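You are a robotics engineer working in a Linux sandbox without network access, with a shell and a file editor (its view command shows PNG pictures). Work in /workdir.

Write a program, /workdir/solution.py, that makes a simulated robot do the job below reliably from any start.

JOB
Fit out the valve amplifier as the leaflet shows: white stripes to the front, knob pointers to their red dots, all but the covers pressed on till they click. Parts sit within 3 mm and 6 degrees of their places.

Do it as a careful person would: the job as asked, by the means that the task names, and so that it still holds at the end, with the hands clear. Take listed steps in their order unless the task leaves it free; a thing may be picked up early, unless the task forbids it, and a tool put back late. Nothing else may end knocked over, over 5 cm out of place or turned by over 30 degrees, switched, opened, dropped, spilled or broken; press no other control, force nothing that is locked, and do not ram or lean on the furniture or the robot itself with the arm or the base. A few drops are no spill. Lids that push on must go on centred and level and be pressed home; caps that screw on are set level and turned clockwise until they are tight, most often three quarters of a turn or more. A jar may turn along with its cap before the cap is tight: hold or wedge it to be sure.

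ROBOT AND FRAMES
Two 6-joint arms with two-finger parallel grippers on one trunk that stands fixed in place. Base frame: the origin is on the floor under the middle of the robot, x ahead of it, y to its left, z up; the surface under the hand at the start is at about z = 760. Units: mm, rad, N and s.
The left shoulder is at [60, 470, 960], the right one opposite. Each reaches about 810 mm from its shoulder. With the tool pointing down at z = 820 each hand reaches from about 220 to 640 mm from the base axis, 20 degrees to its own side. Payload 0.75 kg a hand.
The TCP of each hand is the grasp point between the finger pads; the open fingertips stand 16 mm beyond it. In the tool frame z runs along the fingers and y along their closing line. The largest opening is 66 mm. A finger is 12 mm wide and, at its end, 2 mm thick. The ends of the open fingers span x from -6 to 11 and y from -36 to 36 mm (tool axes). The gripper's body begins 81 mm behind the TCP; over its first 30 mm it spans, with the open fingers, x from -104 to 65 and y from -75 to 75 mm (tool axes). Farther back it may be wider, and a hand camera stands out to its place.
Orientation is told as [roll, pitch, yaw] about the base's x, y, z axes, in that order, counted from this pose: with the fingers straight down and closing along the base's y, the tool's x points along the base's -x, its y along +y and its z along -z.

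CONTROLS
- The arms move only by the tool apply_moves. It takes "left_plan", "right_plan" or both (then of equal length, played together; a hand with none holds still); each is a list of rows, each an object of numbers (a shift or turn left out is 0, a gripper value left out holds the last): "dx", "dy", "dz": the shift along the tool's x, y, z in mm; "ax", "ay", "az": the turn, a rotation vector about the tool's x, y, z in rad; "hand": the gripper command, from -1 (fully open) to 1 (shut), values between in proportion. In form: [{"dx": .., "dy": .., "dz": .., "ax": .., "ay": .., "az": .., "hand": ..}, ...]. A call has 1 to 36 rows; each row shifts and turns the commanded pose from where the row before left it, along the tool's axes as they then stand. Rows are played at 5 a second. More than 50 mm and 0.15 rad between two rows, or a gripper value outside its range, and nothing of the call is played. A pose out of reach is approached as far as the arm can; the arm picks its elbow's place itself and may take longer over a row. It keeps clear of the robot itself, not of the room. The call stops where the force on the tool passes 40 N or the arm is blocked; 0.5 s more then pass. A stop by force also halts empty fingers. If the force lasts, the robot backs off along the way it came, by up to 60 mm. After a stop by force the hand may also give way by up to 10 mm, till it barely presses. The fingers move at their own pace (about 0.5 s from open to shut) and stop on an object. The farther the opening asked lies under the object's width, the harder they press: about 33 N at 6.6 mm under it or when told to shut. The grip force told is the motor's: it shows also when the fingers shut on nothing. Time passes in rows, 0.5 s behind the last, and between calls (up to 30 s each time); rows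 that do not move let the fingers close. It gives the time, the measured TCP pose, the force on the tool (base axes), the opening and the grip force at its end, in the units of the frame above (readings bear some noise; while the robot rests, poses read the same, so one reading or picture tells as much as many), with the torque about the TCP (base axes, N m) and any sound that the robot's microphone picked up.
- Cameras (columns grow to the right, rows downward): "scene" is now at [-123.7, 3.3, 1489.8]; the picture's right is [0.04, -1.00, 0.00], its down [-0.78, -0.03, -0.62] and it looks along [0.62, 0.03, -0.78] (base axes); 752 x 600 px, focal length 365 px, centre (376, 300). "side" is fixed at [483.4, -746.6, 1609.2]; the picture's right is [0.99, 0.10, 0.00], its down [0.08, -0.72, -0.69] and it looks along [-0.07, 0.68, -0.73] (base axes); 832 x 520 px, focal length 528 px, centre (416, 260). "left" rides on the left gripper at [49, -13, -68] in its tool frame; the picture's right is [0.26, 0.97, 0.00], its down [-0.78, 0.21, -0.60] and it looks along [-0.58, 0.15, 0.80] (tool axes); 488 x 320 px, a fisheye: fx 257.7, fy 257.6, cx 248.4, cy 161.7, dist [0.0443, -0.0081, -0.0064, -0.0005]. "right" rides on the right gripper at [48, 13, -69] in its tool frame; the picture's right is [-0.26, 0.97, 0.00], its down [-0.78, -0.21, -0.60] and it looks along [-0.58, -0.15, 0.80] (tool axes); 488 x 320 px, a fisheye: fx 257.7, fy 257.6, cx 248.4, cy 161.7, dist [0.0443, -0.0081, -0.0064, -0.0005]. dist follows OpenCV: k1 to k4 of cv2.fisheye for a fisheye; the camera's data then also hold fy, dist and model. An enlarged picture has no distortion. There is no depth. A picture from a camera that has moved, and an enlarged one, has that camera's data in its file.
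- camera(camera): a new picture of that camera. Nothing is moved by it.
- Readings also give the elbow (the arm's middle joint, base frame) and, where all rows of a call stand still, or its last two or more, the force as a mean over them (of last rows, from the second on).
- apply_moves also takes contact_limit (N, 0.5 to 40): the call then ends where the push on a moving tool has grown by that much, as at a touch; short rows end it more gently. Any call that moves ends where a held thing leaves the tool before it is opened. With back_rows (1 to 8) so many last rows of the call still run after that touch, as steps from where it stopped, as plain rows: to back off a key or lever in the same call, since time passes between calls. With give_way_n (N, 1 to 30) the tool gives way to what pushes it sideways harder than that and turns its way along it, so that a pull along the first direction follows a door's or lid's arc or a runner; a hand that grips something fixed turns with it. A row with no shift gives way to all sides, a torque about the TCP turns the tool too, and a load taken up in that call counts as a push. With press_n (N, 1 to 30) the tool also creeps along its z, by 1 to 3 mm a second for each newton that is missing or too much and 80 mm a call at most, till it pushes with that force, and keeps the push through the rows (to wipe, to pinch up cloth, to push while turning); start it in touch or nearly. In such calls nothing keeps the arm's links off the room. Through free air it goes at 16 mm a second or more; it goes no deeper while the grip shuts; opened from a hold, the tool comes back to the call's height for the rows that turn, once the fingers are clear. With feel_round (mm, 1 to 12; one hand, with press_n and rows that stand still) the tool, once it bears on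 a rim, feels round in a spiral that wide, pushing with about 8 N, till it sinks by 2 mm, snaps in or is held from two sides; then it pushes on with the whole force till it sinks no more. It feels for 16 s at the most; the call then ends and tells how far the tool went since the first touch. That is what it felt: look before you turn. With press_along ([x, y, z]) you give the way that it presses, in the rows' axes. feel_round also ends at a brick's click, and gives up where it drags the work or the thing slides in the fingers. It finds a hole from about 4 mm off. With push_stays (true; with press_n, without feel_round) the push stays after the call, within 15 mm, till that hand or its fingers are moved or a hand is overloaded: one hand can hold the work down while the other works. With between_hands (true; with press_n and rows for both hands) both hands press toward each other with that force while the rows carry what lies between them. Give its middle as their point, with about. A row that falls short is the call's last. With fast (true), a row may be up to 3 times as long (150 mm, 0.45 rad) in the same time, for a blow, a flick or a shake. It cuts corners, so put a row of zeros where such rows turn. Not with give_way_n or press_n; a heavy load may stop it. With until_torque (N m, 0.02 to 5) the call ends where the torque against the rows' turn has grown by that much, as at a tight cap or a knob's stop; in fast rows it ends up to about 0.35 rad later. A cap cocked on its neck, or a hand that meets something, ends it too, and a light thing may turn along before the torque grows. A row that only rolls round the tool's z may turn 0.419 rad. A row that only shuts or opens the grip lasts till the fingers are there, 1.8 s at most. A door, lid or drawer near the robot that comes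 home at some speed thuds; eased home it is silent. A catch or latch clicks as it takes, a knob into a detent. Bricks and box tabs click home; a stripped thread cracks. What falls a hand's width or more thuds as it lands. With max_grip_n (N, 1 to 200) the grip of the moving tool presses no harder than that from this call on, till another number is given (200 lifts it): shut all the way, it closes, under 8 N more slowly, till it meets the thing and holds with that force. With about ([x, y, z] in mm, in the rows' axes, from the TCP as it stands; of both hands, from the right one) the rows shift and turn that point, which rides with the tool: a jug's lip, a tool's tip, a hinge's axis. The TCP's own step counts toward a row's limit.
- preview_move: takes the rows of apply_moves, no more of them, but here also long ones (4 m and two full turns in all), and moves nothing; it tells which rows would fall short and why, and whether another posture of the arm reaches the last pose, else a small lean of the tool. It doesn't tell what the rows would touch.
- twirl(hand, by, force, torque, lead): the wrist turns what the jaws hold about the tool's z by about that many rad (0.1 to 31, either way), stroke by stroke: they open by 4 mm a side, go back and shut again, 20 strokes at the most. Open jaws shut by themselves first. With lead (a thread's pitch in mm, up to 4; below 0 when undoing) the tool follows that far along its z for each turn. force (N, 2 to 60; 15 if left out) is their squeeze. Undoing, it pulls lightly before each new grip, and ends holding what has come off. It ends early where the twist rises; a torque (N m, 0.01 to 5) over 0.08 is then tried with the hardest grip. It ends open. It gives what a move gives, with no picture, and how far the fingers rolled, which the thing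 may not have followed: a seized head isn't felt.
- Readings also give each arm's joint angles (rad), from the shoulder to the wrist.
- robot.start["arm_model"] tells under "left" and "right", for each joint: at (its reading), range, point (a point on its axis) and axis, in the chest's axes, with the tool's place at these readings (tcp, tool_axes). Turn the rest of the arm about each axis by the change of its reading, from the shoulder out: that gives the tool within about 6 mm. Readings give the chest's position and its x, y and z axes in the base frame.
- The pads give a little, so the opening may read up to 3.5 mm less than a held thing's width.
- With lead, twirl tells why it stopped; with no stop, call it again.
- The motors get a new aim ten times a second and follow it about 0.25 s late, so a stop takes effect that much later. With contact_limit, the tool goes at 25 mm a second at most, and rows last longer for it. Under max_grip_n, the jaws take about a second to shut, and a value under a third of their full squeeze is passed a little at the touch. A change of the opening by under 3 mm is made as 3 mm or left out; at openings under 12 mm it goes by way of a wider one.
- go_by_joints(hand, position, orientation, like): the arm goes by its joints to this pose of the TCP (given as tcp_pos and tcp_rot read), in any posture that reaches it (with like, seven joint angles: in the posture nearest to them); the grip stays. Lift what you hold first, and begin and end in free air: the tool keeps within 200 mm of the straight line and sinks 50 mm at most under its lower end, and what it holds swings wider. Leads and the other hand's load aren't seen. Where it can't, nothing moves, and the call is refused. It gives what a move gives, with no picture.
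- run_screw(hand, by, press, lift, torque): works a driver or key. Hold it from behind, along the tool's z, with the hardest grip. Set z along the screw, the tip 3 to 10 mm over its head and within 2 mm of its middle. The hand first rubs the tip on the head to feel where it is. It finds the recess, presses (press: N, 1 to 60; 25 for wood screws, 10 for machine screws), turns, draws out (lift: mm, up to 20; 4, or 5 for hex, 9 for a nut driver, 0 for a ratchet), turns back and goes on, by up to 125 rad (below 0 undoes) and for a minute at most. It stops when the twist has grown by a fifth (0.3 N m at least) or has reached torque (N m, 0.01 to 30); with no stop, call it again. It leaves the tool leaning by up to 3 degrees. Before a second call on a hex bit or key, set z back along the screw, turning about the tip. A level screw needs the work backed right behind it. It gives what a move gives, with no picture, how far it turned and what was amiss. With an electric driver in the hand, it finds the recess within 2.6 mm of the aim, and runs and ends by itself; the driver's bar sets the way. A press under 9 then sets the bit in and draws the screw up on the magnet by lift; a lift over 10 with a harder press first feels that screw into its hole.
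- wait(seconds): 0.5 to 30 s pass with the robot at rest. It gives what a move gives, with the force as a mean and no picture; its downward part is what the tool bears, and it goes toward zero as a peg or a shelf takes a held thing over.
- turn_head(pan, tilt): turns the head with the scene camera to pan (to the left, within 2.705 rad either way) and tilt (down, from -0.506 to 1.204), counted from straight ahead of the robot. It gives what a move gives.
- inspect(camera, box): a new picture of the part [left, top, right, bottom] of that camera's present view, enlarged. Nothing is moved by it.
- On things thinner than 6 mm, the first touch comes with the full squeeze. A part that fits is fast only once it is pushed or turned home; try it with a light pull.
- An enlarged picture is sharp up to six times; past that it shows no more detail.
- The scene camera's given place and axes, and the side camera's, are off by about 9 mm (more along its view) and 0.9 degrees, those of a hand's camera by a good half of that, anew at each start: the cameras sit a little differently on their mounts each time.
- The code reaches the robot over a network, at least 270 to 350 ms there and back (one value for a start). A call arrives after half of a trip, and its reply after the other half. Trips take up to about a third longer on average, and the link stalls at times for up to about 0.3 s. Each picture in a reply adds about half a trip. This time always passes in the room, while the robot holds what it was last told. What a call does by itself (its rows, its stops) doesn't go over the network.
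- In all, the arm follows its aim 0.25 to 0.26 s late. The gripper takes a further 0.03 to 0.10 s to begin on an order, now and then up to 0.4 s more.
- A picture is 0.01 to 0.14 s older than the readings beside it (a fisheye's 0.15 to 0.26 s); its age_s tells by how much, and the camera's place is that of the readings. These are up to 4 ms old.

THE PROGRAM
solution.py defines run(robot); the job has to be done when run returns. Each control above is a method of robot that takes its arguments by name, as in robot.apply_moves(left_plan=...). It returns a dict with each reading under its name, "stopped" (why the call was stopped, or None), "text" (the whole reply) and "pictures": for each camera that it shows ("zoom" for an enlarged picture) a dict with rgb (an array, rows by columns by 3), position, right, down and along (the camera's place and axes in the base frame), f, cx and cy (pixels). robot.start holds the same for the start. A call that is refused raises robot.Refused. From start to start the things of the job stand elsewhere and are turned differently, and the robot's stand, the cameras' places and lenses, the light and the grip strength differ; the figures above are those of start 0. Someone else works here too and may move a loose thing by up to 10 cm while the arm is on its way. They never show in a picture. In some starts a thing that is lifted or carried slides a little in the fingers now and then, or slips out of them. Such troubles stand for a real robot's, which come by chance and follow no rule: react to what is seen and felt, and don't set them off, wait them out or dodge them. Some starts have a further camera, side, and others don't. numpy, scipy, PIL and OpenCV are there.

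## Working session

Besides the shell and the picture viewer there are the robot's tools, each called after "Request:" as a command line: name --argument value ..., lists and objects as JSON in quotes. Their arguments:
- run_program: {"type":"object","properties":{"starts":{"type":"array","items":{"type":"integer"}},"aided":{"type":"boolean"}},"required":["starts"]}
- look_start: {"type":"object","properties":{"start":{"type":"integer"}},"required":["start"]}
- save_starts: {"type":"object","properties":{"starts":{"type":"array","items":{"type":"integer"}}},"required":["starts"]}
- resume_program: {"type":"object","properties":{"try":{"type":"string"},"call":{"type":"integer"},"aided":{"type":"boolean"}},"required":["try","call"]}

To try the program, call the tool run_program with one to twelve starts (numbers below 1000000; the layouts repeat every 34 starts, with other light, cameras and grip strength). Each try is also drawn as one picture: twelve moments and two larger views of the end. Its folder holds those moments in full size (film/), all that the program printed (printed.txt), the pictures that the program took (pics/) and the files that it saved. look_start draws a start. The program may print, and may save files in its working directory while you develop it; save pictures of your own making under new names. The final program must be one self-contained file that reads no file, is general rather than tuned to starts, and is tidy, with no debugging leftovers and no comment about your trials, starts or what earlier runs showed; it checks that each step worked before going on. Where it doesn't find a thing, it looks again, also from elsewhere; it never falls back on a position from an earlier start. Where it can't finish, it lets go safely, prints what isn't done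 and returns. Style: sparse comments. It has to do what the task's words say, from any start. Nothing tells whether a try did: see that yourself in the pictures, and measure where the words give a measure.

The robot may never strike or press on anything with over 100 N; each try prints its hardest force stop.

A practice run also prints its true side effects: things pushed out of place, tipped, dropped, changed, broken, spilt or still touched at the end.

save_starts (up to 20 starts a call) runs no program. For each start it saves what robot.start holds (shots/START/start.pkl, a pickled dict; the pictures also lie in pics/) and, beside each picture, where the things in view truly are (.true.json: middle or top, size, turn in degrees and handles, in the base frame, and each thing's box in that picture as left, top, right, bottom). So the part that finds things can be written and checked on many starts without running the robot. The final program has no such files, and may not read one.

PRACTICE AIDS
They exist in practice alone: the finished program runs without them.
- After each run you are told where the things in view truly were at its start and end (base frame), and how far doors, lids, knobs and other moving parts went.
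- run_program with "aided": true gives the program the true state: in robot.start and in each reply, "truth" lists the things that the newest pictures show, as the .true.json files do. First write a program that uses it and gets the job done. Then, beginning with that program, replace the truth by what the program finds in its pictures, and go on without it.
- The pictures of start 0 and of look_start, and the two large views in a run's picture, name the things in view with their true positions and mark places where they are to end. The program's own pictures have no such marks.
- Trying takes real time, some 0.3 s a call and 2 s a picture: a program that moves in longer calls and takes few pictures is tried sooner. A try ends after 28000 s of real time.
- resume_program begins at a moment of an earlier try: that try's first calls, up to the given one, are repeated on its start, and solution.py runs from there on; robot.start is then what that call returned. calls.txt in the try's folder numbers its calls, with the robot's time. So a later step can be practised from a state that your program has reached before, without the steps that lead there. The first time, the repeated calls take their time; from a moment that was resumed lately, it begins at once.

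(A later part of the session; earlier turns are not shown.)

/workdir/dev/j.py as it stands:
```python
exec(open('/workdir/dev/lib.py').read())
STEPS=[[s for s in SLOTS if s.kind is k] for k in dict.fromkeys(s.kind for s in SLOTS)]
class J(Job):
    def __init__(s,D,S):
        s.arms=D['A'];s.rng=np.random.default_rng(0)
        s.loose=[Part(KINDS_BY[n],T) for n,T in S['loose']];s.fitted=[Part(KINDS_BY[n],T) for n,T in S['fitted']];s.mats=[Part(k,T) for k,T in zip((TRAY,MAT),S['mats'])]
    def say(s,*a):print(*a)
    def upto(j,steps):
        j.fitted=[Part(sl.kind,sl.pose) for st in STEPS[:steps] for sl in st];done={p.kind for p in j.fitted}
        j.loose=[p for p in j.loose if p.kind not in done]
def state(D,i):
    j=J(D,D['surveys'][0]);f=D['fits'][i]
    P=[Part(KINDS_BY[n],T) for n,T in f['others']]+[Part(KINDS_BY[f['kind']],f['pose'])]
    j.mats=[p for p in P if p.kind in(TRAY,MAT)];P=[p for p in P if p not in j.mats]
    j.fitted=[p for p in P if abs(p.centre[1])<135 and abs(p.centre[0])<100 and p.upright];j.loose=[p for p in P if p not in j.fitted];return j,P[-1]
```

```bash
cd /workdir && sed -n 1,340p src/h_job.py
```

```text
# ---------------------------------------------------------------- keeping track of the parts

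# How far to either side the searches look, one after the other: the mats, beyond them, the mats, round the chassis.
SEARCH_ZONES = (290, 500, 290, 120)
ANY_PART = [block(shift(), (-200, 250), (-650, 650), (0, 115))]
FORCES = np.array([8, 16, 23, 29, 35, 41, 46, 51])


class Watcher(Rig):
    def __init__(self, robot):
        super().__init__(robot)
        self.reference, self.unfound = None, 0

    def missing(self):
        kinds = [slot.kind for slot in SLOTS]
        for part in self.loose + self.fitted + [arm.part for arm in self.arms if arm.part]:
            kinds.remove(part.kind)
        return kinds

    def overview(self, zone=300):
        self.park(*self.arms)
        return [self.look(None, np.array([10, y, 30.0]), 380) for y in (zone, -zone)]

    def still_there(self, part, views):
        fit = fit_edges(part.kind, part.pose, views, self.things(part), shift(*part.centre), (3, 3, 0.3, 1, 1, 4))
        self.note_still(part, fit)  #dbg
        if fit.count < 50:
            return True
        if fit.share > 0.25 and not part.upright and norm((fit.pose - part.pose)[:3, 3]) > 3:
            part.pose = fit.pose
        return fit.share > 0.22 and norm((fit.pose - part.pose)[:3, 3]) < 5

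    def survey(self, needed):
        """Checks that the loose parts lie where they did, and searches for those that don't."""
        views, whole = self.overview(), self.look()
        self.loose = [part for part in self.loose if self.still_there(part, views)]
        if len(self.missing()) > self.unfound or needed in self.missing():
            if self.reference and all(self.still_there(mat, views) for mat in self.mats):
                self.trace(whole)
            for zone in SEARCH_ZONES:
                if self.missing():
                    self.search(zone)
        self.unfound = len(self.missing())
        if not self.unfound:
            self.reference = whole

    def trace(self, whole):
        """Searches where the scene has changed since all parts were last seen."""
        whole.changed = changes(self.reference, whole)
        for spot in changed_spots(whole, self.things()):
            if self.missing():
                arm, ground = self.arms[int(spot[1] < 0)], plane_grid(spot + 10 * Z, 20, 20).reshape(-1, 3)
                views = [whole, self.look(None, spot, 250)] + self.look_around(arm, ground, 270 - spot[2], 5, self.things(), ANY_PART)
                self.travel(arm, PARK, ANY_PART)
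                self.loose += find_parts(views, self.missing(), self.things(), plane_grid(spot - 15 * Z, 100, CELL))
                self.note_trace(spot, views)  #dbg

    def search(self, zone):
        views = self.overview(zone) + [self.look(None, 30 * Z, 380)]
        for arm in self.arms:
            ground = plane_grid(np.array([0, zone * arm.side, 30]), (175 if zone < 200 else 140, 140), 35).reshape(-1, 3)
            ground = ground[distance_to(CHASSIS, ground) > 0]
            views += self.look_around(arm, ground, 260, 8, self.things(), ANY_PART)
            self.travel(arm, PARK, ANY_PART)
        if zone == SEARCH_ZONES[0]:
            self.mats = [Part(kind, find_mat(kind, side, views, self.things(*self.mats)).pose) for kind, side in ((TRAY, 1), (MAT, -1))]
        self.loose += find_parts(views, self.missing(), self.things(), plane_grid(10 * X, (240, zone + 270), CELL))
        self.note_survey(views)  #dbg

    def track_tray(self, arm, spot):
        """Follows the tray and what lies on it after it may have swung about this spot; tells how far the spot is lifted."""
        tray = self.mats[0]
        views = [self.look(arm), self.look(None, tray.centre, 330)]
        fits = [fit_edges(TRAY, shift(*spot) @ turn(2, yaw) @ shift(*-spot) @ tray.pose, views, self.things(tray), shift(*spot),
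                          (3, 3, 4, 2, 2, 2)) for yaw in (0, 0.06, -0.06, 0.12, -0.12)]
        fit = max(fits, key=lambda each: each.share)
        lift = apply(fit.pose @ inverse(tray.pose), spot)[2] - spot[2]
        self.say("tray", fit.share, fit.count, nudge_of(inverse(tray.pose) @ fit.pose), lift, arm.force)  #dbg
        if fit.share < 0.25:
            return 0.0
        motion = shift(*fit.pose[:2, 3]) @ turn(2, np.arctan2(fit.pose[1, 0], fit.pose[0, 0])) @ inverse(tray.pose)
        for each in [part for part in self.loose if tray.solids()[0].distance(part.centre * [1, 1, 0] + Z) < 0] + [tray]:
            each.pose = motion @ each.pose
        return lift

    def study(self, part):
        """Looks at a lying part from nearby, to tell its ends apart and to find its mark."""
        arm, solids = self.arms[int(part.centre[1] < 0)], self.things(part)
        views = [self.look(None, part.centre, 200)]
        views[0].slack = 2.0
        axis = apply(part.pose, np.linspace(0, part.kind.length, 5)[:, None] * Z)
        views += self.look_around(arm, axis, 160, 4, solids, zoom=(part.centre, part.kind.length + 70))
        sighting = polish(part.kind, part.pose, views, solids)
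        self.note_fit(part, sighting.fit, views)  #dbg
        if sighting.fit.share < 0.25:
            self.loose.remove(part)
            raise Setback("the part is no longer there")
        part.forget_mark()
        adopt_fit(part, sighting.fit, solids)
        self.say("study", sighting.score, part.keyed, part.closed_end)  #dbg

    def measure(self, part, cameras, axes, spread):
        """Fits the part to new pictures; cameras maps each arm (None: the scene) to how far it may be off.

        Tells whether its mark was seen, or None if the part wasn't.
        """
        views = []
        for arm, slack in cameras.items():
            views.append(self.look(arm, part.centre, 0.6 * part.kind.length + 60 if arm else 200))
            views[-1].slack = slack
        solids, fits, least = self.things(part), [], 0.54 if part.kind is COVER else 0.32
        for wider in (1, 2.5, 4):
            if not fits or fits[-1].share < least + 0.06:
                fits.append(fit_edges(part.kind, part.pose, views, solids, axes, wider * np.array(spread)))
        fit = fits[np.argmax([each.share - 0.03 * i for i, each in enumerate(fits)])]
        if fit.share < least + 0.08 and any(arm.part is part for arm in self.arms):
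            swung = [fit_edges(part.kind, axes @ turn(1, angle) @ inverse(axes) @ part.pose, views, solids, axes, 2 * np.array(spread))
                     for angle in np.arange(1, 24) * PI / 12]
            fit = max([fit] + [each for each in swung if each.share > max(0.36, fit.share + 0.1) and each.count > 40],
                      key=lambda each: each.share)
        self.note_fit(part, fit, views)  #dbg
        return adopt_fit(part, fit, solids) if fit.share > least else None

    def holding(self, arm, kind):
        return abs(arm.width + 1.5 - 2 * kind.radius) < 3.5 or kind is RECTIFIER and 26 < arm.width < 36

    def check_hold(self, arm, trust_scene=False):
        """Measures how the part lies in the hand; tells whether its mark was seen."""
        part = arm.part
        if not self.holding(arm, part.kind):
            raise Setback("the part slipped out")
        part.pose = arm.pose @ arm.hold
        cameras = {arm: 0.8, None: 0.2} if trust_scene else {arm: 0.3, None: 1.5}
        marked = self.measure(part, cameras, arm.pose @ PAD, (2, 1.2, 2, 1.5, 5, 1.5))
        if marked is None:
            raise Setback("the part is not where the hand took it")
        arm.hold = inverse(arm.pose) @ part.pose
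        return marked


# ---------------------------------------------------------------- handling the parts

def axis_change(kind, before, after):
    """The least motion that takes a part from one pose to another, ignoring a round part's spin."""
    if kind is COVER:
        return after @ inverse(before)
    swing = Rotation.from_rotvec(np.cross(before[:3, 2], after[:3, 2])).as_matrix()
    return frame(swing, after[:3, 3] - swing @ before[:3, 3])


def far_apart(a, b):
    change = nudge_of(inverse(a) @ b)
    return norm(change[:3]) > 15 or norm(change[3:]) > 20


def centred(kind, hold):
    """The pose that a part takes in the tool's frame as the fingers shut on it."""
    pivot = apply(hold, apply(inverse(hold), PAD[:3, 3]) * Z)
    if kind is COVER:
        face = hold[:3, abs(hold[1, :3]).argmax()]
        swing = np.cross(face * np.sign(face[1]), Y)
    else:
        swing = np.cross(hold[:3, 2], unit(hold[:3, 2] * [1, 0, 1]))
    return shift(*pivot * [1, 0, 1]) @ nudge(np.r_[0, 0, 0, 100 * swing]) @ shift(*-pivot) @ hold


def top_of(part):
    return max(solid.surface(6)[:, 2].max() for solid in part.solids())


class Handler(Watcher):
    def grasp(self, arm, part, grasp):
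        """Comes down on a part that stands or lies free, and shuts the fingers on it."""
        solids = self.obstacles(part)
        purpose = min(("pick", "tight pick"), key=lambda each: pick_costs(arm, part, grasp[None], solids, each)[0])
        tool, before = part.pose @ grasp, part.pose
        up, over = way_out(tool), top_of(part) - tool[2, 3]
        self.park(self.other(arm))
        self.grip(arm, opening_for(part.kind, purpose))
        self.travel(arm, arm.joints_for(moved(tool, up * max(35, over + 28))))
        spread = (3, 3, 1, 1, 1, 5) if part.upright else (3, 3, 1, 3, 3, 6)
        gone = self.measure(part, {arm: 0.1, None: 2.0}, shift(*part.centre), spread) is None
        planned, tool = tool, axis_change(part.kind, before, part.pose) @ tool
        if gone or norm((tool - planned)[:3, 3]) > 12:
            self.loose = [each for each in self.loose if each is not part]
            raise Setback("the part is no longer there")
        if norm((tool - planned)[:3, 3]) > 6:
            raise Setback("the part has moved")
        self.glide(arm, moved(tool, up * max(12, over + 19)))
        untouched = self.glide(arm, tool, 6, free=False, contact_limit=18) and arm.force[2] < 8
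        self.say("pick", purpose, nudge_of(inverse(tool) @ arm.pose), arm.force)  #dbg
        if untouched:
            self.settle(arm, tool, within=1.3)
        if norm((arm.pose - tool)[:3, 3]) < 6:
            self.grip(arm, 0)
        self.say("width", arm.width)  #dbg
        if not self.holding(arm, part.kind):
            part.failures += 1
            self.grip(arm, opening_for(part.kind, purpose))
            self.glide(arm, moved(arm.pose, 45 * up))
            raise Setback("the grasp failed")
        self.loose, self.fitted = ([each for each in parts if each is not part] for parts in (self.loose, self.fitted))
        arm.part, arm.hold = part, centred(part.kind, inverse(arm.pose) @ part.pose)

    def work_loose(self, arm):
        """Wobbles a wedged part under a light pull, until it rises without the tray."""
        start, foot = arm.pose, arm.part.pose[:3, 3]
        steps = np.arange(1, 36)
        leans = np.minimum(np.minimum(steps, 35 - steps) / 3, 1)
        for count in range(1, 17):
            raised = shift(z=min(1 + 3 * count, 15))
            self.follow(arm, arm.joints_for(raised @ wobble(foot, (-1) ** count * steps * PI / 6, leans) @ start), free=False)
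            trial = count >= 5 and count % 2
            if trial:
                self.glide(arm, shift(z=25) @ start, 3, free=False)
            self.say("wobble", count, (arm.pose - start)[:3, 3], arm.width)  #dbg
            if self.track_tray(arm, foot) < 3 and trial and arm.force[2] > -7.5 or not self.holding(arm, arm.part.kind):
                return
        self.glide(arm, shift(z=8) @ start, 3, free=False)
        self.release(arm, self.loose)
        raise Setback("the part is stuck in the tray")

    def pick(self, arm, part, grasp):
        self.grasp(arm, part, grasp)
        if wedged(part, self.mats[0]):
            self.work_loose(arm)
        self.glide(arm, moved(arm.pose, 30 * way_out(arm.pose)), 6)
        self.check_hold(arm)

    def flanks(self, part):
        return self.things(part, *self.mats, *(each for each in self.loose if each.upright))

    def shove(self, arm, part, start):
        """Slides a lying part along its axis with the shut fingers."""
        tool, way = part.pose @ start, shove_way(part, 1 if start[2, 3] < part.kind.length / 2 else -1, self.flanks(part))
        self.park(self.other(arm))
        self.grip(arm, 0)
        self.travel(arm, arm.joints_for(moved(tool, 50 * way_out(tool))))
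        if self.glide(arm, tool, 6, free=False, contact_limit=18):
            self.glide(arm, moved(tool, way + (RUN_UP - 5) * unit(way)), 4, free=False, contact_limit=18)
        gone = (arm.pose - tool)[:3, 3] @ unit(way)
        self.say("SHOVE", part.kind.name, part.centre, way, gone, tool[:3, 2], tool[:3, 1], arm.force)  #dbg
        part.pose = moved(part.pose, max(gone - (RUN_UP - 5), 0) * unit(way))
        part.failures = 0
        self.glide(arm, moved(tool, max(gone - 12, 0) * unit(way)), 4)
        self.glide(arm, moved(arm.pose, 45 * way_out(tool)))

    def release(self, arm, among):
        part = arm.part
        arm.part, part.pose = None, arm.pose @ arm.hold
        among.append(part)
        self.grip(arm, opening_for(part.kind, "place"))
        self.glide(arm, moved(arm.pose, max(30, top_of(part) - arm.pose[2, 3] + 28) * way_out(arm.pose)))

    def hand_over(self, giver, grasp, meeting):
        part, taker = giver.part, self.other(giver)
        opening = opening_for(part.kind, "handover")
        self.park(taker)
        self.travel(giver, giver.joints_for(meeting @ inverse(giver.hold)))
        self.grip(taker, opening)
        self.travel(taker, taker.joints_for(meeting @ grasp @ shift(z=-STAND_OFF)))
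        part.pose = giver.pose @ giver.hold
        if not self.holding(giver, part.kind):
            raise Setback("the part slipped out")
        if self.measure(part, {taker: 0.1, giver: 1.5, None: 1.5}, giver.pose @ PAD, (2, 2, 2, 2, 5, 2)) is None:
            raise Setback("the part is not where the hand took it")
        giver.hold = inverse(giver.pose) @ part.pose
        tool = axis_change(part.kind, meeting, part.pose) @ meeting @ grasp
        if far_apart(tool, meeting @ grasp):
            raise Setback("the part sits in the hand otherwise than planned")
        self.glide(taker, tool @ shift(z=-28))
        self.glide(taker, tool, 6, free=False, contact_limit=22)
        self.say("meet", nudge_of(inverse(tool) @ taker.pose))  #dbg
        if norm((taker.pose - tool)[:3, 3]) < 7:
            self.settle(taker, tool, within=1.3, weights=1, tries=2)
            self.grip(taker, 0)
        self.say("widths", giver.width, taker.width)  #dbg
        keeper, leaver = (taker, giver) if self.holding(taker, part.kind) else (giver, taker)
        hold = centred(part.kind, inverse(keeper.pose) @ giver.pose @ giver.hold)
        keeper.part, keeper.hold, leaver.part = part, hold, None
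        self.grip(leaver, opening)
        self.glide(leaver, leaver.pose @ shift(z=-STAND_OFF))
        self.park(leaver)
        self.check_hold(keeper)

    def lower(self, arm, slot, blind=False):
        """Lowers the held part into a slot, feeling for the way in; tells whether its mark was seen last."""
        def tool(height):
            return shift(*offset[:2], height) @ slot.pose @ inverse(arm.hold)

        def sunk():
            return (arm.pose @ arm.hold - slot.pose)[2, 3] < slot.entry - 2.7

        offsets = np.r_[np.zeros((2, 3)), 1.5 * circle(np.arange(6) * PI / 3), 3 * circle(np.arange(8) * PI / 4)]
        offset, marked = offsets[0], False
        self.park(self.other(arm))
        self.travel(arm, arm.joints_for(tool(slot.entry + 16)))
        self.clicked = False
        for attempt, offset in enumerate(offsets):
            if attempt in (0, 1, 2, 8) and not blind:
                marked = self.check_hold(arm, trust_scene=abs(slot.pose[1, 3]) < 135)
                if far_apart(arm.pose, tool(slot.entry + 16)) or joint_margin(arm.joints_for(tool(0))) < -0.05:
                    raise Setback("the part sits in the hand otherwise than planned")
            if blind and not slot.entry:
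                break
            self.glide(arm, tool(slot.entry + 6), 5)
            self.settle(arm, tool(slot.entry + 3), arm.hold[:3, 3], within=0.7, weights=(1, 1, 0.3), tries=4)
            if not slot.entry:
                break
            self.glide(arm, tool(slot.entry - 4.5), 2.5, free=False)
            self.say("probe", attempt, nudge_of(inverse(shift(z=slot.entry) @ slot.pose) @ arm.pose @ arm.hold), arm.force)  #dbg
            if not sunk():
                self.press(arm, arm.hold[:3, 3], (3,))
            if sunk():
                break
            self.glide(arm, tool(slot.entry + 14), 5)
        else:
            slot.missed_by.append(arm)
            raise Setback("it would not go in")
        self.glide(arm, tool(1 if slot.entry else 0), 4, free=False, contact_limit=20)
        self.say("down", nudge_of(inverse(slot.pose) @ arm.pose @ arm.hold), arm.force)  #dbg
        return marked

    def press(self, arm, point, forces=FORCES):
        """Pushes this point of the tool straight down (or pulls it up) with growing force, until a click or pop."""
        start, trim, clicked = arm.pose, 0, self.clicked
        for force in forces:
            q = arm.joints_for(shift(z=arm.pose[2, 3] - start[2, 3]) @ start)
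            trim = trim + 0.6 * (q - arm.q)
            load = arm.load_from(q, point, force * Z)
            arm.heading = np.clip(-load / 0.3, -1, 1)
            done = self.play(arm, arm.rows(np.linspace(arm.aim, q + trim - arm.lag(q, load), 4)[1:]))
            self.note_press(arm, force, start)  #dbg
            if self.clicked != clicked or not done or norm(arm.force) > 35 or norm((arm.pose - start)[:3, 3] * [1, 1, 0.6]) > 4:
                break
        arm.heading = np.zeros(6)
        self.play(arm, arm.rows(np.linspace(arm.aim, arm.q - arm.lag(arm.q), 4)[1:]))

    def push_home(self, part):
        """Presses on the top of a part that stands in its place."""
```

```bash
cd /workdir && sed -n 341,700p src/h_job.py; cat dev/debug.py dev/e6.py dev/sum.sh
```

```text
        opening = 22 if part.kind is SHIELD else 13
        tilts = np.repeat([0, 0.12, -0.12, 0.25, -0.25], 24)
        tools = (shift(*part.pose[:2, 3], top_of(part)) @ turn(2, np.arange(120) * PI / 12) @ turn(1, PI + tilts)
                 @ shift(*-FINGERTIPS))
        costs = np.array([access_costs(arm, tools, 25, opening, self.obstacles(part)) + 20 * abs(tilts)
                          + norm(arm.base[:2, 3] - part.centre[:2]) / 200 for arm in self.arms])
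        if costs.min() == np.inf:
            raise Setback("its top is out of reach")
        arm, tool = self.arms[costs.min(1).argmin()], tools[costs.min(0).argmin()]
        self.grip(arm, opening)
        self.travel(arm, arm.joints_for(moved(tool, 25 * Z)))
        self.settle(arm, moved(tool, 5 * Z), FINGERTIPS, weights=(1, 1, 0.3))
        self.glide(arm, tool, 2.5, free=False)
        self.press(arm, FINGERTIPS)
        self.glide(arm, moved(tool, 30 * Z))

    def take_hold(self, part, wanted):
        """Grasps a part that stands in its place; tells the arm, and how much of the wanted turn it has room for."""
        solids = self.obstacles(part)
        options = {arm: pick_options(arm, part, solids) for arm in self.arms}
        for angle in wanted * 0.7 ** np.arange(6):
            choices = []
            for arm, (poses, costs) in options.items():
                costs = costs + 10 * (1 + poses[:, 2, 2])
                for share in (0.25, 0.5, 0.75, 1):
                    turned = turn(2, share * angle) @ poses
                    costs += pick_costs(arm, part, turned, solids, "place") / 4
                    costs[abs(arm.joints_for(part.pose @ turned) - arm.joints_for(part.pose @ poses)).max(1) > 2.5] = np.inf
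                choices += [(cost, arm, pose) for cost, pose in zip(costs, poses) if cost < np.inf]
            if choices:
                _, arm, grasp = min(choices, key=lambda choice: choice[0])
                self.grasp(arm, part, grasp)
                return arm, angle
        raise Setback("there is no room to turn it")

    def pull_off(self, part, slot):
        arm, _ = self.take_hold(part, 0)
        start, self.clicked = arm.pose, True
        self.press(arm, arm.hold[:3, 3], -FORCES)
        if self.clicked:
            arm.hold = inverse(arm.pose) @ part.pose
            self.release(arm, self.fitted)
        else:
            self.glide(arm, moved(start, (slot.entry + 16) * Z), 4)

    def twist(self, part, angle):
        arm, angle = self.take_hold(part, angle)
        self.say("TWIST", arm.name, np.degrees(angle))  #dbg
        turns = turn(2, np.linspace(0, angle, int(abs(angle) / 0.06) + 3)[1:])
        self.follow(arm, arm.joints_for(arm.pose @ arm.hold @ turns @ inverse(arm.hold)), free=False)
        self.release(arm, self.fitted)

    def set_aside(self, arm, keep_free=(), blind=False):
        _, slot = resting_place(arm, arm.part.kind, inverse(arm.hold), self.mats, self.obstacles(), keep_free)
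        if slot is None:
            raise Setback("there is no room to put the part down")
        self.say("ASIDE", arm.part.kind.name, slot.pose[:3, 3], slot.entry)  #dbg
        self.lower(arm, slot, blind)
        self.release(arm, self.loose)


def yaw_error(part, slot):
    turned = inverse(slot.pose) @ part.pose
    return 0.0 if part.kind in (COVER, SHIELD) else np.arctan2(turned[1, 0], turned[0, 0])


# ---------------------------------------------------------------- the job

ATTEMPTS = 12


class Job(Handler):
    def __init__(self, robot):
        super().__init__(robot)
        self.done = {}

    def planner(self, slot):
        return Planner(self.arms, slot, self.obstacles(), self.scene.pose[:3, 3], self.rng)

    def holder(self):
        return next((arm for arm in self.arms if arm.part), None)

    def cornered(self, part):
        """Whether the part lies so close to the chassis that it has to be slid out first."""
        if part.upright or part.centre[2] > DECK_Z or distance_to(CHASSIS, part.centre) > part.kind.radius + 16:
            return False
        solids = self.obstacles(*self.loose)
        return part.failures > 1 or all(pick_options(arm, part, solids).costs.min(initial=np.inf) > 14 for arm in self.arms)

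    def options(self, part, *without, shoving=False):
        find = wobble_options if wedged(part, self.mats[0]) else pick_options
        if shoving or self.cornered(part):
            find = partial(shove_options, flanks=self.flanks(part))
        return {arm: start for arm in self.arms if len((start := find(arm, part, self.obstacles(part, *without))).costs)}

    def choose(self, slot):
        """The loose part that suits this slot best, as against the last slot of its kind."""
        planners = [self.planner(slot), self.planner([each for each in SLOTS if each.kind is slot.kind][-1])]

        def rank(part):
            starts = self.options(part)
            here, there = (min((min(planner.direct(arm, start).cost, start.costs.min() + 8) for arm, start in starts.items()),
                               default=500) for planner in planners)
            return here - 0.8 * there + 3 * part.failures - 10 * teetering(part, self.mats)

        parts = [part for part in self.loose if part.kind is slot.kind]
        if not parts:
            raise Setback("the part was not found")
        return min(parts, key=rank)

    def move_aside(self, part, starts, keep_free=()):
        """Takes a loose part to a free place; tells whether there is one."""
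        keep_free, solids = [*keep_free, *part.solids()], self.obstacles(part)
        choices = [(cost + resting_place(arm, part.kind, grasp, self.mats, solids, keep_free)[0], arm, grasp)
                   for arm, start in starts.items() for grasp, cost in zip(*shortlist(start, 4, self.rng))]
        cost, arm, grasp = min(choices, key=lambda choice: choice[0])
        part.failures += 1
        if cost < np.inf:
            self.pick(arm, part, grasp)
            self.set_aside(arm, keep_free)
        return cost < np.inf

    def blockers(self, part, waiting):
        """The least groups of neighbours that keep the fingers from the part, each with the options that it hides."""
        near = [each for each in self.loose if each not in waiting and norm(each.centre - part.centre) < 110]
        groups = {}
        for count in (1, 2, 3):
            for group in map(frozenset, combinations(near, count)):
                if not any(known < group for known in groups) and (starts := self.options(part, *group)):
                    groups[group] = starts
        return groups

    def make_room(self, part, *waiting):
        """Takes away a neighbour that keeps the fingers from the part, or slides the two apart; tells whether it could."""
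        groups, choices = self.blockers(part, (part, *waiting)), []
        blockers = [each for each in self.loose if any(each in group for group in groups)]
        free = {each: starts for each in blockers if not self.cornered(each) and (starts := self.options(each))}
        for group, starts in groups.items():
            cost, _, grasp = cheapest(starts)
            cost += 6 / sum(len(start.costs) for start in starts.values()) + 20 * len(group) + 40 * len(group - free.keys())
            cost += sum(3 * each.failures + 4 * (not each.upright) + 6 * wedged(each, self.mats[0]) for each in group)
            choices += [(cost + cheapest(free[each])[0], each, part.pose @ grasp) for each in free if each in group]
        for _, blocker, tool in sorted(choices, key=lambda choice: choice[0]):
            needed = [s for rise in (0, 15) for s in gripper_solids(moved(tool, rise * way_out(tool)), 2 * part.kind.radius, 13)]
            self.say("BLOCKER", blocker.kind.name, blocker.centre)  #dbg
            if self.move_aside(blocker, free[blocker], needed):
                return True
        if any(self.make_room(each, part, *waiting) for each in blockers if each not in free):
            return True
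        shoves = [(*cheapest(starts), each) for each in [part] + blockers
                  if not waiting and not each.upright and (starts := self.options(each, shoving=True))]
        if shoves:
            _, arm, start, each = min(shoves, key=lambda shove: shove[0])
            self.shove(arm, each, start)
        return bool(shoves)

    def secure(self, wanted):
        """Moves a part that would roll off the mat as the wanted one is taken; tells whether there was one."""
        for part in self.loose:
            beside = part is not wanted and part.centre[1] * wanted.centre[1] > 0
            if beside and part.failures < 2 and teetering(part, self.mats) and self.options(part):
                self.study(part)
                if starts := self.options(part):
                    self.move_aside(part, starts)
                return True
        return False

    def fetch(self, slot):
        """Picks up a part for the slot, after clearing the way to it."""
        for _ in range(7):
            self.survey(slot.kind)
            part = self.choose(slot)
            if self.secure(part):
                continue
            if not part.upright:
                self.study(part)
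            starts = self.options(part)
            if not starts:
                if self.make_room(part):
                    continue
                break
            _, arm, grasp = cheapest(starts)
            if self.cornered(part):
                self.shove(arm, part, grasp)
                continue
            plan = self.planner(slot).plan(starts, part.keyed)
            if plan.cost < (14 if part.kind is KNOB else np.inf):
                self.note_plan(part, plan)  #dbg
                arm, grasp = plan.arm, plan.grasps[0]
            return self.pick(arm, part, grasp)
        raise Setback("the fingers cannot get at the part")

    def deliver(self, slot):
        """Brings the held part into the slot, or puts it down where that is the way to a better grasp."""
        planner, part = self.planner(slot), self.holder().part
        for _ in range(6):
            arm = self.holder()
            for _ in range(3):
                if not part.keyed and (q := planner.showing(arm, inverse(arm.hold))) is not None:
                    self.travel(arm, q)
                    self.check_hold(arm)
            held = inverse(arm.hold)[None]
            plan = planner.plan({arm: Grasps(held, np.zeros(1))}, part.keyed)
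            if part.kind is KNOB and part.keyed and plan.cost > 10:
                cost, spot = planner.stopover(arm, held[0], self.mats)
                if cost < plan.cost:
                    self.say("STOPOVER", cost, plan.cost, spot.pose[:3, 3])  #dbg
                    self.lower(arm, spot)
                    return self.release(arm, self.loose)
            if plan.cost == np.inf:
                break
            self.note_plan(part, plan)  #dbg
            if plan.meeting is not None:
                self.hand_over(arm, plan.grasps[1], plan.meeting)
                continue
            seat = copy(slot)
            seat.pose = seatings(slot)[0][planner.place_costs(arm, held).argmin()]
            marked = self.lower(arm, seat)
            if part.kind in (COVER, KNOB) or not marked:
                self.press(arm, arm.hold[:3, 3], (4,))
            elif not self.clicked:
                self.press(arm, arm.hold[:3, 3])
            return self.release(arm, self.fitted)
        self.set_aside(self.holder())

    def look_at_seat(self, part, slot):
        self.park(*self.arms)
        part.pose = slot.pose @ turn(2, yaw_error(part, slot))
        return self.measure(part, {None: 0.1}, slot.pose, (0.4, 0.4, 2, 0.5, 0.5, 1))

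    def finish(self, part, slot):
        """Looks at the part in its place, and turns and presses it until it sits right."""
        twists = pushes = 0
        for _ in range(14):
            marked = self.look_at_seat(part, slot)
            offset, error = (part.pose - slot.pose)[:3, 3], yaw_error(part, slot)
            self.say("CHECK", part.kind.name, marked, self.clicked, offset, np.degrees(error))  #dbg
            if marked is None or norm(offset[:2]) > 3:
                self.fitted.remove(part)
                raise Setback("the part is not in its place")
            fast = self.clicked or part.kind is COVER or pushes > 1 and offset[2] < 1.3
            if fast and abs(error) > np.radians(4.6):
                self.pull_off(part, slot)
                raise Setback("the part clicked home askew")
            if not fast and twists < 4 and (not marked or abs(error) > np.radians(2 + 0.4 * twists)):
                self.twist(part, -np.clip(error, -1.7, 1.7))
                twists += abs(error) < 0.3
            elif not fast or offset[2] > 2:
                self.push_home(part)
                pushes += 1
            else:
                return
        raise Setback("the part does not sit right")

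    def recover(self, let_go):
        for arm in self.arms:
            if arm.part and not self.holding(arm, arm.part.kind):
                arm.part = None
        for blind in (False, True):
            if let_go and self.holder():
                with suppress(Setback, self.robot.Refused):
                    self.set_aside(self.holder(), blind=blind)

    def fit(self, slot):
        part, trouble = self.done.pop(slot, None), "no way to its place was found"
        for attempt in range(1, ATTEMPTS + 1):
            try:
                if part not in self.fitted:
                    if self.holder() and self.holder().part.kind is not slot.kind:
                        self.set_aside(self.holder())
                    if not self.holder():
                        self.fetch(slot)
                    part = self.holder().part
                    self.deliver(slot)
                if part in self.fitted:
                    self.finish(part, slot)
                    self.done[slot] = part
                    return
            except (Setback, self.robot.Refused) as setback:
                trouble = str(setback)
                self.say("SETBACK", slot.kind.name, trouble)  #dbg
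                self.recover(let_go=attempt % 3 == 0)
        raise Setback(f"{slot.kind.name}: {trouble}")

    def review(self):
        """Looks over the fitted parts, and mends any that has come loose."""
        self.popped = False
        for slot, part in list(self.done.items()):
            if part.kind is DRIVER and distance_to(self.things(part), part.centre) < 0:
                continue
            height = part.pose[2, 3]
            gone = self.look_at_seat(part, slot) is None
            self.say("FINAL", part.kind.name, gone, (part.pose - slot.pose)[:3, 3], np.degrees(yaw_error(part, slot)), part.pose[2, 3] - height)  #dbg
            if gone or part.pose[2, 3] > height + 0.7 or abs(yaw_error(part, slot)) > np.radians(5.2):
                self.clicked = False
                self.fit(slot)

    def stand_back(self):
        """Puts down what is still held and takes both hands away from the work."""
        self.recover(let_go=True)
        for arm in self.arms:
            with suppress(Setback, self.robot.Refused):
                self.park(arm)


def run(robot):
    job = Job(robot)
    try:
        job.start_up()
    except (Setback, robot.Refused) as setback:
        print(f"Nothing is fitted: {setback}.")
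        return
    try:
        for slot in SLOTS:
            job.fit(slot)
            if job.popped or slot is SLOTS[-1]:
                job.review()
    except (Setback, robot.Refused) as setback:
        print(f"Stopped at the {setback}. Not fitted: {', '.join(slot.kind.name for slot in SLOTS if slot not in job.done)}.")
    job.stand_back()
import sys,pickle,time,traceback
np.set_printoptions(suppress=True,linewidth=200)
def from_truth(views,truth,W):
    K={k.name:k for k in(COVER,CAPACITOR,RECTIFIER,POWER,DRIVER,KNOB,SHIELD)};parts=[];A=[];B=[]
    truth=[t for t in truth if t['name'] in K]
    for t in sorted(truth,key=lambda t:(t['tilt']>30,t['size'][2])):
        k=K[t['name']];c=apply(W,t['centre'])
        if A:
            w=1/(norm(np.array(A)-c)+50)**2;c=c+w@(np.array(B)-A)/w.sum()*[1,1,0]
        vs=[v for v in views if v.inside(v.project(c),15) and (v.dist is None or norm(v.pose[:3,3]-c)<520)];S=CHASSIS+[s for p in parts for s in p.solids()]
        if t['tilt']<30:
            f=fit_edges(k,shift(*c)@turn(2,np.radians(t['yaw']))@shift(z=-k.length/2),vs,S,shift(*c),np.array([4,4,1,1,1,3.]))
        else:
            fs=[fit_edges(k,shift(*c)@turn(2,h)@turn(1,np.radians(t['tilt']))@shift(z=-k.length/2),vs[:4],S,shift(*c),np.array([2,2,1,2,2,12.])) for h in np.arange(16)*PI/8]
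            f=max(fs,key=lambda f:f.share);f=fit_edges(k,f.pose,vs,S,shift(*c),np.array([2,2,1,3,3,5.]))
        p=Part(k,f.pose);adopt_fit(p,f,S);p.share=f.share;p.truth=t;parts.append(p)
        if t['tilt']<30:A.append(apply(W,t['centre']));B.append(p.centre)
    return parts
class Spy:
    def __init__(s,robot,job):s.r=robot;s.n=s.np=0;s.job=job;s.start=robot.start;s.Refused=robot.Refused;s.last=robot.start;s.truth=robot.start.get('truth')
    def __getattr__(s,n):
        def f(**k):
            s.n+=1;r=getattr(s.r,n)(**k);s.np+=len(r.get('pictures') or {})
            if 't' in r:s.last=r
            if r.get('truth'):s.truth=r['truth']
            if n in('apply_moves','go_by_joints','wait'):
                ex=[l for l in r['text'].split('\n') if not l.startswith(('t:','left_','right_','chest','head','stops so far','hardest press','left joints','right joints'))]
                if s.n%150==0:s.job.save()
                if ex:s.job.say('TEXT',n[:4],*[l[:110] for l in ex])
            return r
        return f
class Debug(Job):
    def __init__(s,robot):
        s.f=open('notes.txt','w');s.log=[];s.fits=[];s.servo=[];s.presses=[];s.extra={};s.t0=time.process_time()
        super().__init__(Spy(robot,s))
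    def say(s,*a):
        print(' '.join(f"[{s.robot.last['t']:.0f}|{time.process_time()-s.t0:.0f}] {' '.join(str(np.round(x,2 if np.size(x)==1 else 1) if isinstance(x,(np.ndarray,float,np.floating)) else x) for x in a)}".split()),file=s.f,flush=True)
    def note_view(s,v,pic):
        pic=dict(pic);pic.pop('rgb');pic['call']=s.robot.np-1;v.n=len(s.log)
        s.log.append(dict(cam=v.camera,tag=[f.name for f in traceback.extract_stack()[-6:-2]],t=s.robot.last['t'],pic=pic,pose=v.pose,tools=[b.pose for b in s.arms],qs=[b.q for b in s.arms],widths=[b.width for b in s.arms],truth=s.robot.truth))
    def note_fit(s,part,fit,views):
        m=''
        if part.kind not in(COVER,SHIELD) and fit.count:
            sc,w=mark_contrast(part.kind,fit,s.things(part));m=f'mark {(sc.argmax()+180)%360-180} {sc.max():.2f}'
        s.say(' fit',len(s.fits),nudge_of(inverse(part.pose)@fit.pose),fit.share,fit.count,m,*[norm((p-fit.pose)[:3,3]) for p in fit.by_view.values()])
        s.fits.append(dict(kind=part.kind.name,start=part.pose,pose=fit.pose,views=[v.n for v in views],slack=[v.slack for v in views],by={v.n:p for v,p in fit.by_view.items()},others=[(p.kind.name,p.pose) for p in s.loose+s.fitted+s.mats if p is not part]))
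    def note_servo(s,a,path):
        s.servo.append(dict(arm=a.name,q=a.q,aim=a.aim,heading=a.heading,step=path[-1]-path[max(len(path)-2,0)],goal=path[-1],t=s.robot.last['t'],err=nudge_of(inverse(a.pose_at(path[-1]))@a.pose),werr=(a.pose-a.pose_at(path[-1]))[:3,3],n=len(path),load=a.part and a.part.kind.name,F=a.force,T=s.robot.last[a.name+'_ft_torque']))
    def note_press(s,a,force,start):
        s.presses.append(dict(arm=a.name,q=a.q,aim=a.aim,heading=a.heading,force=force,F=a.force,T=s.robot.last[a.name+'_ft_torque'],hold=a.hold,start=start,pose=a.pose))
        s.say('  press',force,(a.pose-start)[:3,3],nudge_of(a.pose@inverse(start))[3:],'F',a.force)
    def note_plan(s,part,plan):
        s.say('PLAN',part.kind.name,part.centre,'up' if part.upright else 'lying',part.keyed,plan.arm.name,plan.cost,*[f'h{apply(g,PAD[:3,3])[2]:.0f}/t{np.degrees(np.arccos(np.clip(-g[2,2],-1,1))):.0f}' for g in plan.grasps])
    def note_still(s,part,fit):
        d=norm((fit.pose-part.pose)[:3,3]);s.extra.setdefault('still',[]).append((part.kind.name,part.pose,fit.pose,fit.share,fit.count,len(s.log)))
        if fit.count>=50 and (fit.share<.24 or d>4):s.say('STILL?',part.kind.name,part.centre,fit.share,fit.count,d)
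    def note_survey(s,views):
        s.extra.setdefault('surveys',[]).append(dict(views=[v.n for v in views],loose=[(p.kind.name,p.pose) for p in s.loose],fitted=[(p.kind.name,p.pose) for p in s.fitted],mats=[p.pose for p in s.mats]))
        s.say('SURVEY missing',*[k.name for k in s.missing()],'min',min([p.score for p in s.loose if hasattr(p,'score')],default=0.),'mats',*[np.r_[m.centre[:2],np.degrees(np.arctan2(m.pose[1,0],m.pose[0,0]))] for m in s.mats])
    def note_trace(s,spot,views):
        s.extra.setdefault('traces',[]).append(dict(spot=spot,ref=s.reference.n,views=[v.n for v in views],loose=[(p.kind.name,p.pose) for p in s.loose],fitted=[(p.kind.name,p.pose) for p in s.fitted],mats=[p.pose for p in s.mats],missing=[k.name for k in s.missing()]))
        s.say('TRACE',spot,'missing',*[k.name for k in s.missing()],'last',*([s.loose[-1].kind.name,s.loose[-1].centre,getattr(s.loose[-1],'score',0)] if s.loose else []))
    def truthW(s):
        o=np.mean([a.base[:3,3]-a.shoulder[:3,3] for a in s.arms],0);return shift(o[0],o[1],-760)
    def save(s):
        pickle.dump(dict(log=s.log,fits=s.fits,servo=s.servo,presses=s.presses,W=s.truthW(),arms=[(a.base,a.offsets,a.mount) for a in s.arms],truth=s.robot.start.get('truth'),**s.extra),open('log.pkl','wb'))
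ATTEMPTS=7
def run(robot):
    s=Debug(robot)
    try:
        s.start_up()
        for slot in SLOTS:
            if s.robot.last['t']>3600:return
            try:
                s.fit(slot)
                if s.popped or slot is SLOTS[-1]:s.review()
            except Setback as e:
                s.say('GAVE UP',e);s.stand_back()
                if s.holder():return
        s.stand_back()
    except Exception:s.say(traceback.format_exc())
    finally:s.save()
for r in /workdir/runs/$1*; do echo "== ${r##*/} placed $(grep -c CHECK $r/notes.txt) $(tail -1 $r/notes.txt | cut -c1-40)"; grep -E "DROP|LOST|TRACE|SKEW|SETBACK|GAVE|SURVEY|SHOVE|STOPOVER|BLOCKER|ASIDE|Trace|TEXT" $r/notes.txt | grep -v "heard: snap" | sed 's/ mats.*//' | cut -c1-${2:-130} | awk '{k=$2 $3 $4 $5 $6 $7; if(c[k]++<2)print}' | head -${3:-16}; done
```

```bash
cd /workdir && grep -nE "tray|wobble|SURVEY|BLOCKER|ASIDE|DROP|SHOVE|SETBACK|PLAN" runs/038_start1027/notes.txt | cut -c1-150 | sed -n 14,70p; ls runs | tail -12; df -h /workdir | tail -1
```

```text
45:[618|79] SETBACK transformer cover the part slipped out
48:[697|84] PLAN transformer cover [ 93.6 -217.2 31.7] up True right 1.81 h34/t30
54:[726|84] PLAN transformer cover [ 92.9 -218.1 60.7] up True right 1.46 h35/t31
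65:[824|92] PLAN capacitor [-62.7 273.9 23.3] lying True left 9.1 h18/t100 h53/t30
71:[854|93] PLAN capacitor [-64.6 273.5 53. ] lying True left 7.69 h18/t100 h53/t30
72:[858|93] DROP capacitor [-63.1 236. 102.9]
74:[864|93] SETBACK capacitor the arm was stopped on its way
78:[939|100] PLAN capacitor [-63.8 251.8 23.5] lying True left 15.07 h30/t105 h53/t30
83:[960|101] DROP capacitor [-74.9 251.1 63.6]
84:[965|101] SETBACK capacitor the part slipped out
88:[1054|125] BLOCKER power valve [ 98.7 284.5 52.3]
94:[1092|127] ASIDE power valve [102.7 356.7 10. ] 11
101:[1151|136] PLAN capacitor [ 56.2 277.5 23.6] lying False left 13.95 h17/t90 h53/t30
110:[1202|137] PLAN capacitor [-69. 23.1 223.4] up False left 11.13 h17/t90 h55/t45
116:[1246|138] PLAN capacitor [ 24.4 -56.9 179.6] lying True right 3.5 h56/t45
131:[1342|152] BLOCKER power valve [ 3.8 289.8 52.4]
136:[1378|154] DROP power valve [ 10.1 293.9 102.8]
137:[1383|154] SETBACK capacitor the part slipped out
143:[1495|165] PLAN capacitor [-66.8 252.4 23.6] lying True left 12.73 h43/t75 h20/t165 h53/t30
149:[1522|165] PLAN capacitor [-67.5 252. 53.1] lying True left 12.49 h42/t75 h21/t105 h53/t30
150:[1527|165] DROP capacitor [-40.9 199.4 134.6]
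152:[1532|165] SETBACK capacitor the arm was stopped on its way
157:[1683|187] SHOVE capacitor [-46.2 179.5 23.1] [-15.9 1.7 0. ] 30.51 [ 0.1 0. -1. ] [ 1. -0.3 0.1] [ 7.3 -4.6 -1.4]
161:[1729|207] BLOCKER power valve [ -0.5 217.7 52.7]
167:[1772|209] ASIDE power valve [ 3.9 290. 10.2] 11
174:[1840|222] BLOCKER power valve [-15.4 244.4 23.4]
180:[1877|224] ASIDE power valve [-94.9 223.3 10.4] 11
192:[2005|242] SHOVE capacitor [-62.4 178.2 22.6] [-33.9 -2.9 -0. ] 47.24 [-0. 0. -1.] [-0.3 0.9 0. ] [ 7.2 -3.7 -2.2]
196:[2045|244] PLAN capacitor [-96.1 174.6 19.2] lying False left 13.56 h44/t45 h31/t165 h53/t30
203:[2081|246] PLAN capacitor [-17.9 45.8 178.2] lying True left 11.45 h45/t44 h20/t165 h53/t30
209:[2119|247] PLAN capacitor [-57.5 -95.9 200. ] lying True right 6.15 h20/t165 h53/t30
215:[2156|247] PLAN capacitor [ 21.2 -115.4 201.2] lying True left 1.09 h53/t30
226:[2202|250] PLAN rectifier valve [ 80.8 198.6 58.3] up False left 12.35 h63/t15 h51/t135 h63/t30
231:[2234|250] wobble 1 [-2.5 1.6 2. ] 34.0
232:[2234|250] tray 0.3 546 [-12.4 -8.1 -0.7 -0.5 -0.9 11.6] 0.49 [ 2.4 0.9 -3.3]
233:[2244|250] wobble 2 [-2.2 -4.4 6.8] 33.8
234:[2244|251] tray 0.08 394 [ 12.2 11.1 2.3 0.2 0.9 -12.6] 1.4 [ 9.1 -6.7 -2. ]
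235:[2255|251] wobble 3 [-1.1 2.2 9.4] 33.8
236:[2255|251] tray 0.41 425 [ 16.9 12.3 3. -0.7 0.1 -17. ] 3.57 [ 1.1 0.5 -5.8]
237:[2265|251] wobble 4 [-1.1 -0.1 12.7] 33.8
238:[2265|251] tray 0.41 433 [ 15.7 6.1 3.1 0.8 0. -15.5] 2.34 [ 8.8 -3.8 -1.4]
239:[2278|251] wobble 5 [-2.7 -0.6 20.7] 33.7
240:[2278|252] tray 0.16 619 [ 0. 0.5 -2.8 -1.1 -1.3 -0.3] -0.84 [-0.5 -1.7 -8.2]
241:[2288|252] wobble 6 [ 0.6 -0.4 19.7] 33.7
242:[2288|252] tray 0.32 564 [-2.3 2.5 3.1 1. 0.1 -0.6] 2.11 [ 7.7 -3.4 1.9]
243:[2302|252] wobble 7 [-0.4 0.9 24.9] 33.7
244:[2302|252] tray 0.33 598 [0.3 0.2 3. 0.9 0.2 0.4] 2.1 [-0.2 0.4 -3.7]
246:[2310|253] DROP rectifier valve [ 79.3 205.2 194.7]
248:[2316|253] SETBACK rectifier valve the arm was stopped on its way
259:[2596|284] SURVEY missing min 0.37 mats [ 23.1 303.2 -15.3] [ 7.9 -274. 3. ]
262:[2638|286] PLAN rectifier valve [ 23.3 166. 21.7] lying True left 14.29 h48/t120 h76/t45
268:[2669|287] PLAN rectifier valve [ 18.9 174. 49.9] lying True left 9.13 h48/t120 h76/t45
274:[2713|287] PLAN rectifier valve [-34.8 -10.2 172.6] lying True right 2.64 h77/t45
287:[2768|291] PLAN power valve [-49.4 398.5 52.5] up True left 3.25 h65/t45
292:[2794|292] DROP power valve [-50. 399.4 113.3]
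293:[2800|292] SETBACK power valve the part slipped out
297:[2875|299] PLAN power valve [-37.6 348.8 26.7] lying True left 6.58 h20/t120 h53/t15
037_start371
037_start372
038_start1025
038_start1026
038_start1027
038_start1029
038_start1030
038_start1031
038_start1033
038_start1036
038_start1037
038_start1038
/dev/vda        252G  6.5G   75G   8% /
```

```bash
cd /workdir && cat dev/lib.py dev/j.py | cut -c1-220 | head -90
```

```text
import glob,pickle,sys,os,time
for f in sorted(glob.glob('/workdir/src/*.py'))+['/workdir/dev/debug.py']: exec(compile(open(f).read(),f,'exec'))
np.set_printoptions(precision=2,suppress=True,linewidth=200)
KINDS_BY={k.name:k for k in(COVER,CAPACITOR,RECTIFIER,POWER,DRIVER,KNOB,SHIELD,TRAY,MAT)}
START0=pickle.load(open('/workdir/shots/0/start.pkl','rb'))
class Entry(dict):
    def __missing__(e,k):
        assert k=='v',k
        if 'jpg' in e['pic']:e['pic']['rgb']=cv2.imdecode(e['pic']['jpg'],1)
        if 'call' in e['pic']:e['pic']['rgb']=cv2.imread(e['files'][e['pic']['call']])[:,:,::-1]
        v=e['v']=View(e['pic']);v.pose=e['pose'];v.camera=e['cam']
        for a,T,w,q in zip(e['A'],e['tools'],e['widths'],e['qs']):
            h=gripper_solids(T,w+2);v.robot+=h[:1] if a.name==e['cam'] else h+arm_solids(a,q)
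        return v
def load(run):
    D=pickle.load(open(f'/workdir/runs/{run}/log.pkl','rb'));D['A']=[Arm(n,START0) for n in('left','right')]
    for a,x in zip(D['A'],D['arms']):a.base,a.offsets,a.mount=x;a.q=PARK;a.restart(a.links(PARK)[-1])
    files=[f for f in sorted(glob.glob(f'/workdir/runs/{run}/pics/*.png'),key=lambda f:int(os.path.basename(f).split('_')[0])) if '/000_' not in f]
    D['log']=[Entry(e,A=D['A'],files=files) for e in D['log']]
    return D
def survey_of(D):return [e['v'] for e in D['log'] if e['tag']=='survey' or 'survey_views' in e['tag']]
def sheet(ims,n,name,w=None):
    if w:ims=[cv2.resize(i,(w,int(w*i.shape[0]/i.shape[1])),interpolation=cv2.INTER_AREA) for i in ims]
    H=max(i.shape[0] for i in ims);W=max(i.shape[1] for i in ims)
    ims=[np.pad(i,((0,H-i.shape[0]),(0,W-i.shape[1]),(0,0))) for i in ims];ims+=[ims[0]*0]*(-len(ims)%n)
    cv2.imwrite('/workdir/v/'+name,np.vstack([np.hstack(ims[i:i+n]) for i in range(0,len(ims),n)])[:,:,::-1].clip(0,255).astype('u1'))
def overlay(v,items,solids=[],crop=None,out=400):
    im=v.rgb;o=np.zeros(2);k=1
    if crop is not None:
        c,size=crop;uv=v.project(c);h=size/2/norm(c-v.pose[:3,3])*v.focal[0];o=uv-h;k=out/2/h
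        im=cv2.warpAffine(im,np.array([[k,0,-o[0]*k],[0,k,-o[1]*k]]),(out,out),flags=cv2.INTER_CUBIC)
    im=np.ascontiguousarray(im.clip(0,255).astype('u1'))
    for kind,pose in items:
        p=apply(pose,kind.outline(apply(inverse(pose),v.pose[:3,3]))[0]);p=p[in_sight(v,p,solids)]
        for u in (v.project(p)-o)*k:cv2.circle(im,tuple(int(x*8) for x in u),6,(0,255,0),-1,cv2.LINE_AA,3)
    return im
sys.path.insert(0,'/workdir/dev');import kin
def plot(series,w=620,h=330,title='',line=False):
    im=np.full((h,w,3),255,'u1');P=np.concatenate([np.c_[x,y] for x,y in series]);lo,hi=P.min(0),P.max(0);d=(hi-lo)*.06+1e-9;lo,hi=lo-d,hi+d
    f=lambda x,y:(int((x-lo[0])/(hi[0]-lo[0])*w),int(h-(y-lo[1])/(hi[1]-lo[1])*h))
    for ax in(0,1):
        st=10**np.floor(np.log10((hi-lo)[ax]/3));st*=5 if (hi-lo)[ax]/st>20 else 2 if (hi-lo)[ax]/st>10 else 1
        for v in np.arange(np.ceil(lo[ax]/st),hi[ax]/st)*st:
            a,b=(f(v,lo[1]),f(v,hi[1])) if ax==0 else (f(lo[0],v),f(hi[0],v));cv2.line(im,a,b,(220,220,220));cv2.putText(im,f'{v:g}',(a[0]+1,a[1]-2),0,.35,(0,0,0))
    for (x,y),c in zip(series,[(220,0,0),(0,0,220),(0,160,0),(220,140,0),(160,0,160),(0,160,160),(0,0,0),(120,120,120)]*5):
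        for i,p in enumerate(zip(x,y)):
            cv2.circle(im,f(*p),2,c,-1)
            if line and i:cv2.line(im,f(x[i-1],y[i-1]),f(*p),c)
    cv2.putText(im,title,(40,14),0,.5,(0,0,0));cv2.rectangle(im,(0,0),(w-1,h-1),(0,0,0));return im
def fitpics(D,i,out=330,size=None,which='by'):
    f=D['fits'][i];k=KINDS_BY[f['kind']];S=CHASSIS+[s for n,p in f['others'] for s in KINDS_BY[n].solids(p)];c=apply(f['pose'],k.length/2*Z)
    return [overlay(D['log'][n]['v'],[(k,f['by'].get(n,f['pose']) if which=='by' else f[which])] if which else [],S,(c,size or k.length+30),out) for n in f['views']]
def socket_offsets(v,search=6):
    out=[];step=.25;g=plane_grid(0,10.6,step)
    tp=(np.clip((norm(g[:,:,None]-PIN_HOLES).min(2)-1.5)/.8+.5,0,1)*(0.35+0.65*np.clip((norm(g)-4.2)/1.5+0.5,0,1))).astype('f4')
    for i,s in enumerate(SOCKETS):
        if not v.inside(v.project(s+PIN_HOLES)).all():continue
        sc=cv2.matchTemplate(v.sample(v.green,plane_grid(s,10.6+search,step)),tp,cv2.TM_CCOEFF_NORMED);a,b=np.unravel_index(sc.argmax(),sc.shape)
        if sc[a,b]>.75:out.append((i,(np.array([a,b])-(len(sc)-1)/2)*step))
    return out
def recal(D):
    "old logs: take joint angles from the pictures' told poses and calibrate again"
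    for k,a in enumerate(D['A']):
        E=[e for e in D['log'] if e['cam']==a.name]
        M=np.array([inverse(a.shoulder@a.links(e['qs'][k])[-1])@e['v'].told for e in E]);m=M[0]@nudge(np.median([nudge_of(inverse(M[0])@x) for x in M],0));S=[]
        for e in E:
            e['q2']=a.solve(inverse(a.shoulder)@e['v'].told@inverse(m))
            if (e['tag']=='cal' or 'calibrate_arm' in e['tag']) and (mk:=locate_camera(e['v'])):S.append((e['q2'],e['v'],*mk))
        a.res=calibrate(a,S,shift(*a.base[:2,3],199.9),m)
        for e in E:
            T=a.pose_at(e['q2']);e['v'].pose=T@a.mount;e['v'].robot=gripper_solids(T,e['widths'][k]+2)[:1]
def sv(n):
    S=pickle.load(open(f'/workdir/sv/{n}.pkl','rb'));V=[]
    for pic,pose,cam,robot in S['views']:
        if 'jpg' in pic:pic['rgb']=cv2.imdecode(pic['jpg'],1)
        v=View(pic);v.pose,v.camera,v.robot=pose,cam,robot;V.append(v)
    P=[]
    for name,pose,keyed,share,truth in S['parts']:p=Part(KINDS_BY[name],pose);p.keyed,p.share,p.truth=keyed,share,truth;P.append(p)
    A=[Arm(n,START0) for n in('left','right')]
    for a,x in zip(A,S['arms']):a.base,a.offsets,a.mount=x;a.q=PARK;a.restart(a.links(PARK)[-1])
    return V,P,A
SV=sorted(int(os.path.basename(f)[:-4]) for f in glob.glob('/workdir/sv/*.pkl'))
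def found(n):
    D=pickle.load(open(f'/workdir/sv/{n}.found','rb'));F=[]
    for k,T,keyed in D['parts']:F.append(Part(KINDS_BY[k],T));F[-1].keyed=keyed
    return F,[Part(k,T) for k,T in zip((TRAY,MAT),D['mats'])]
def topmap(F,M,labels={},k=1.4):
    c=M[0].centre;im=np.full((int(330*k),int(270*k),3),255,'u1');f=lambda p:np.stack([(c[1]+140-p[...,1])*k,(c[0]+160-p[...,0])*k],-1).astype('i4')
    for s in M[0].solids():cv2.polylines(im,[cv2.convexHull(f(s.surface(3 if s.radius else 50)))],True,(150,100,40),1)
    for p in F:
```

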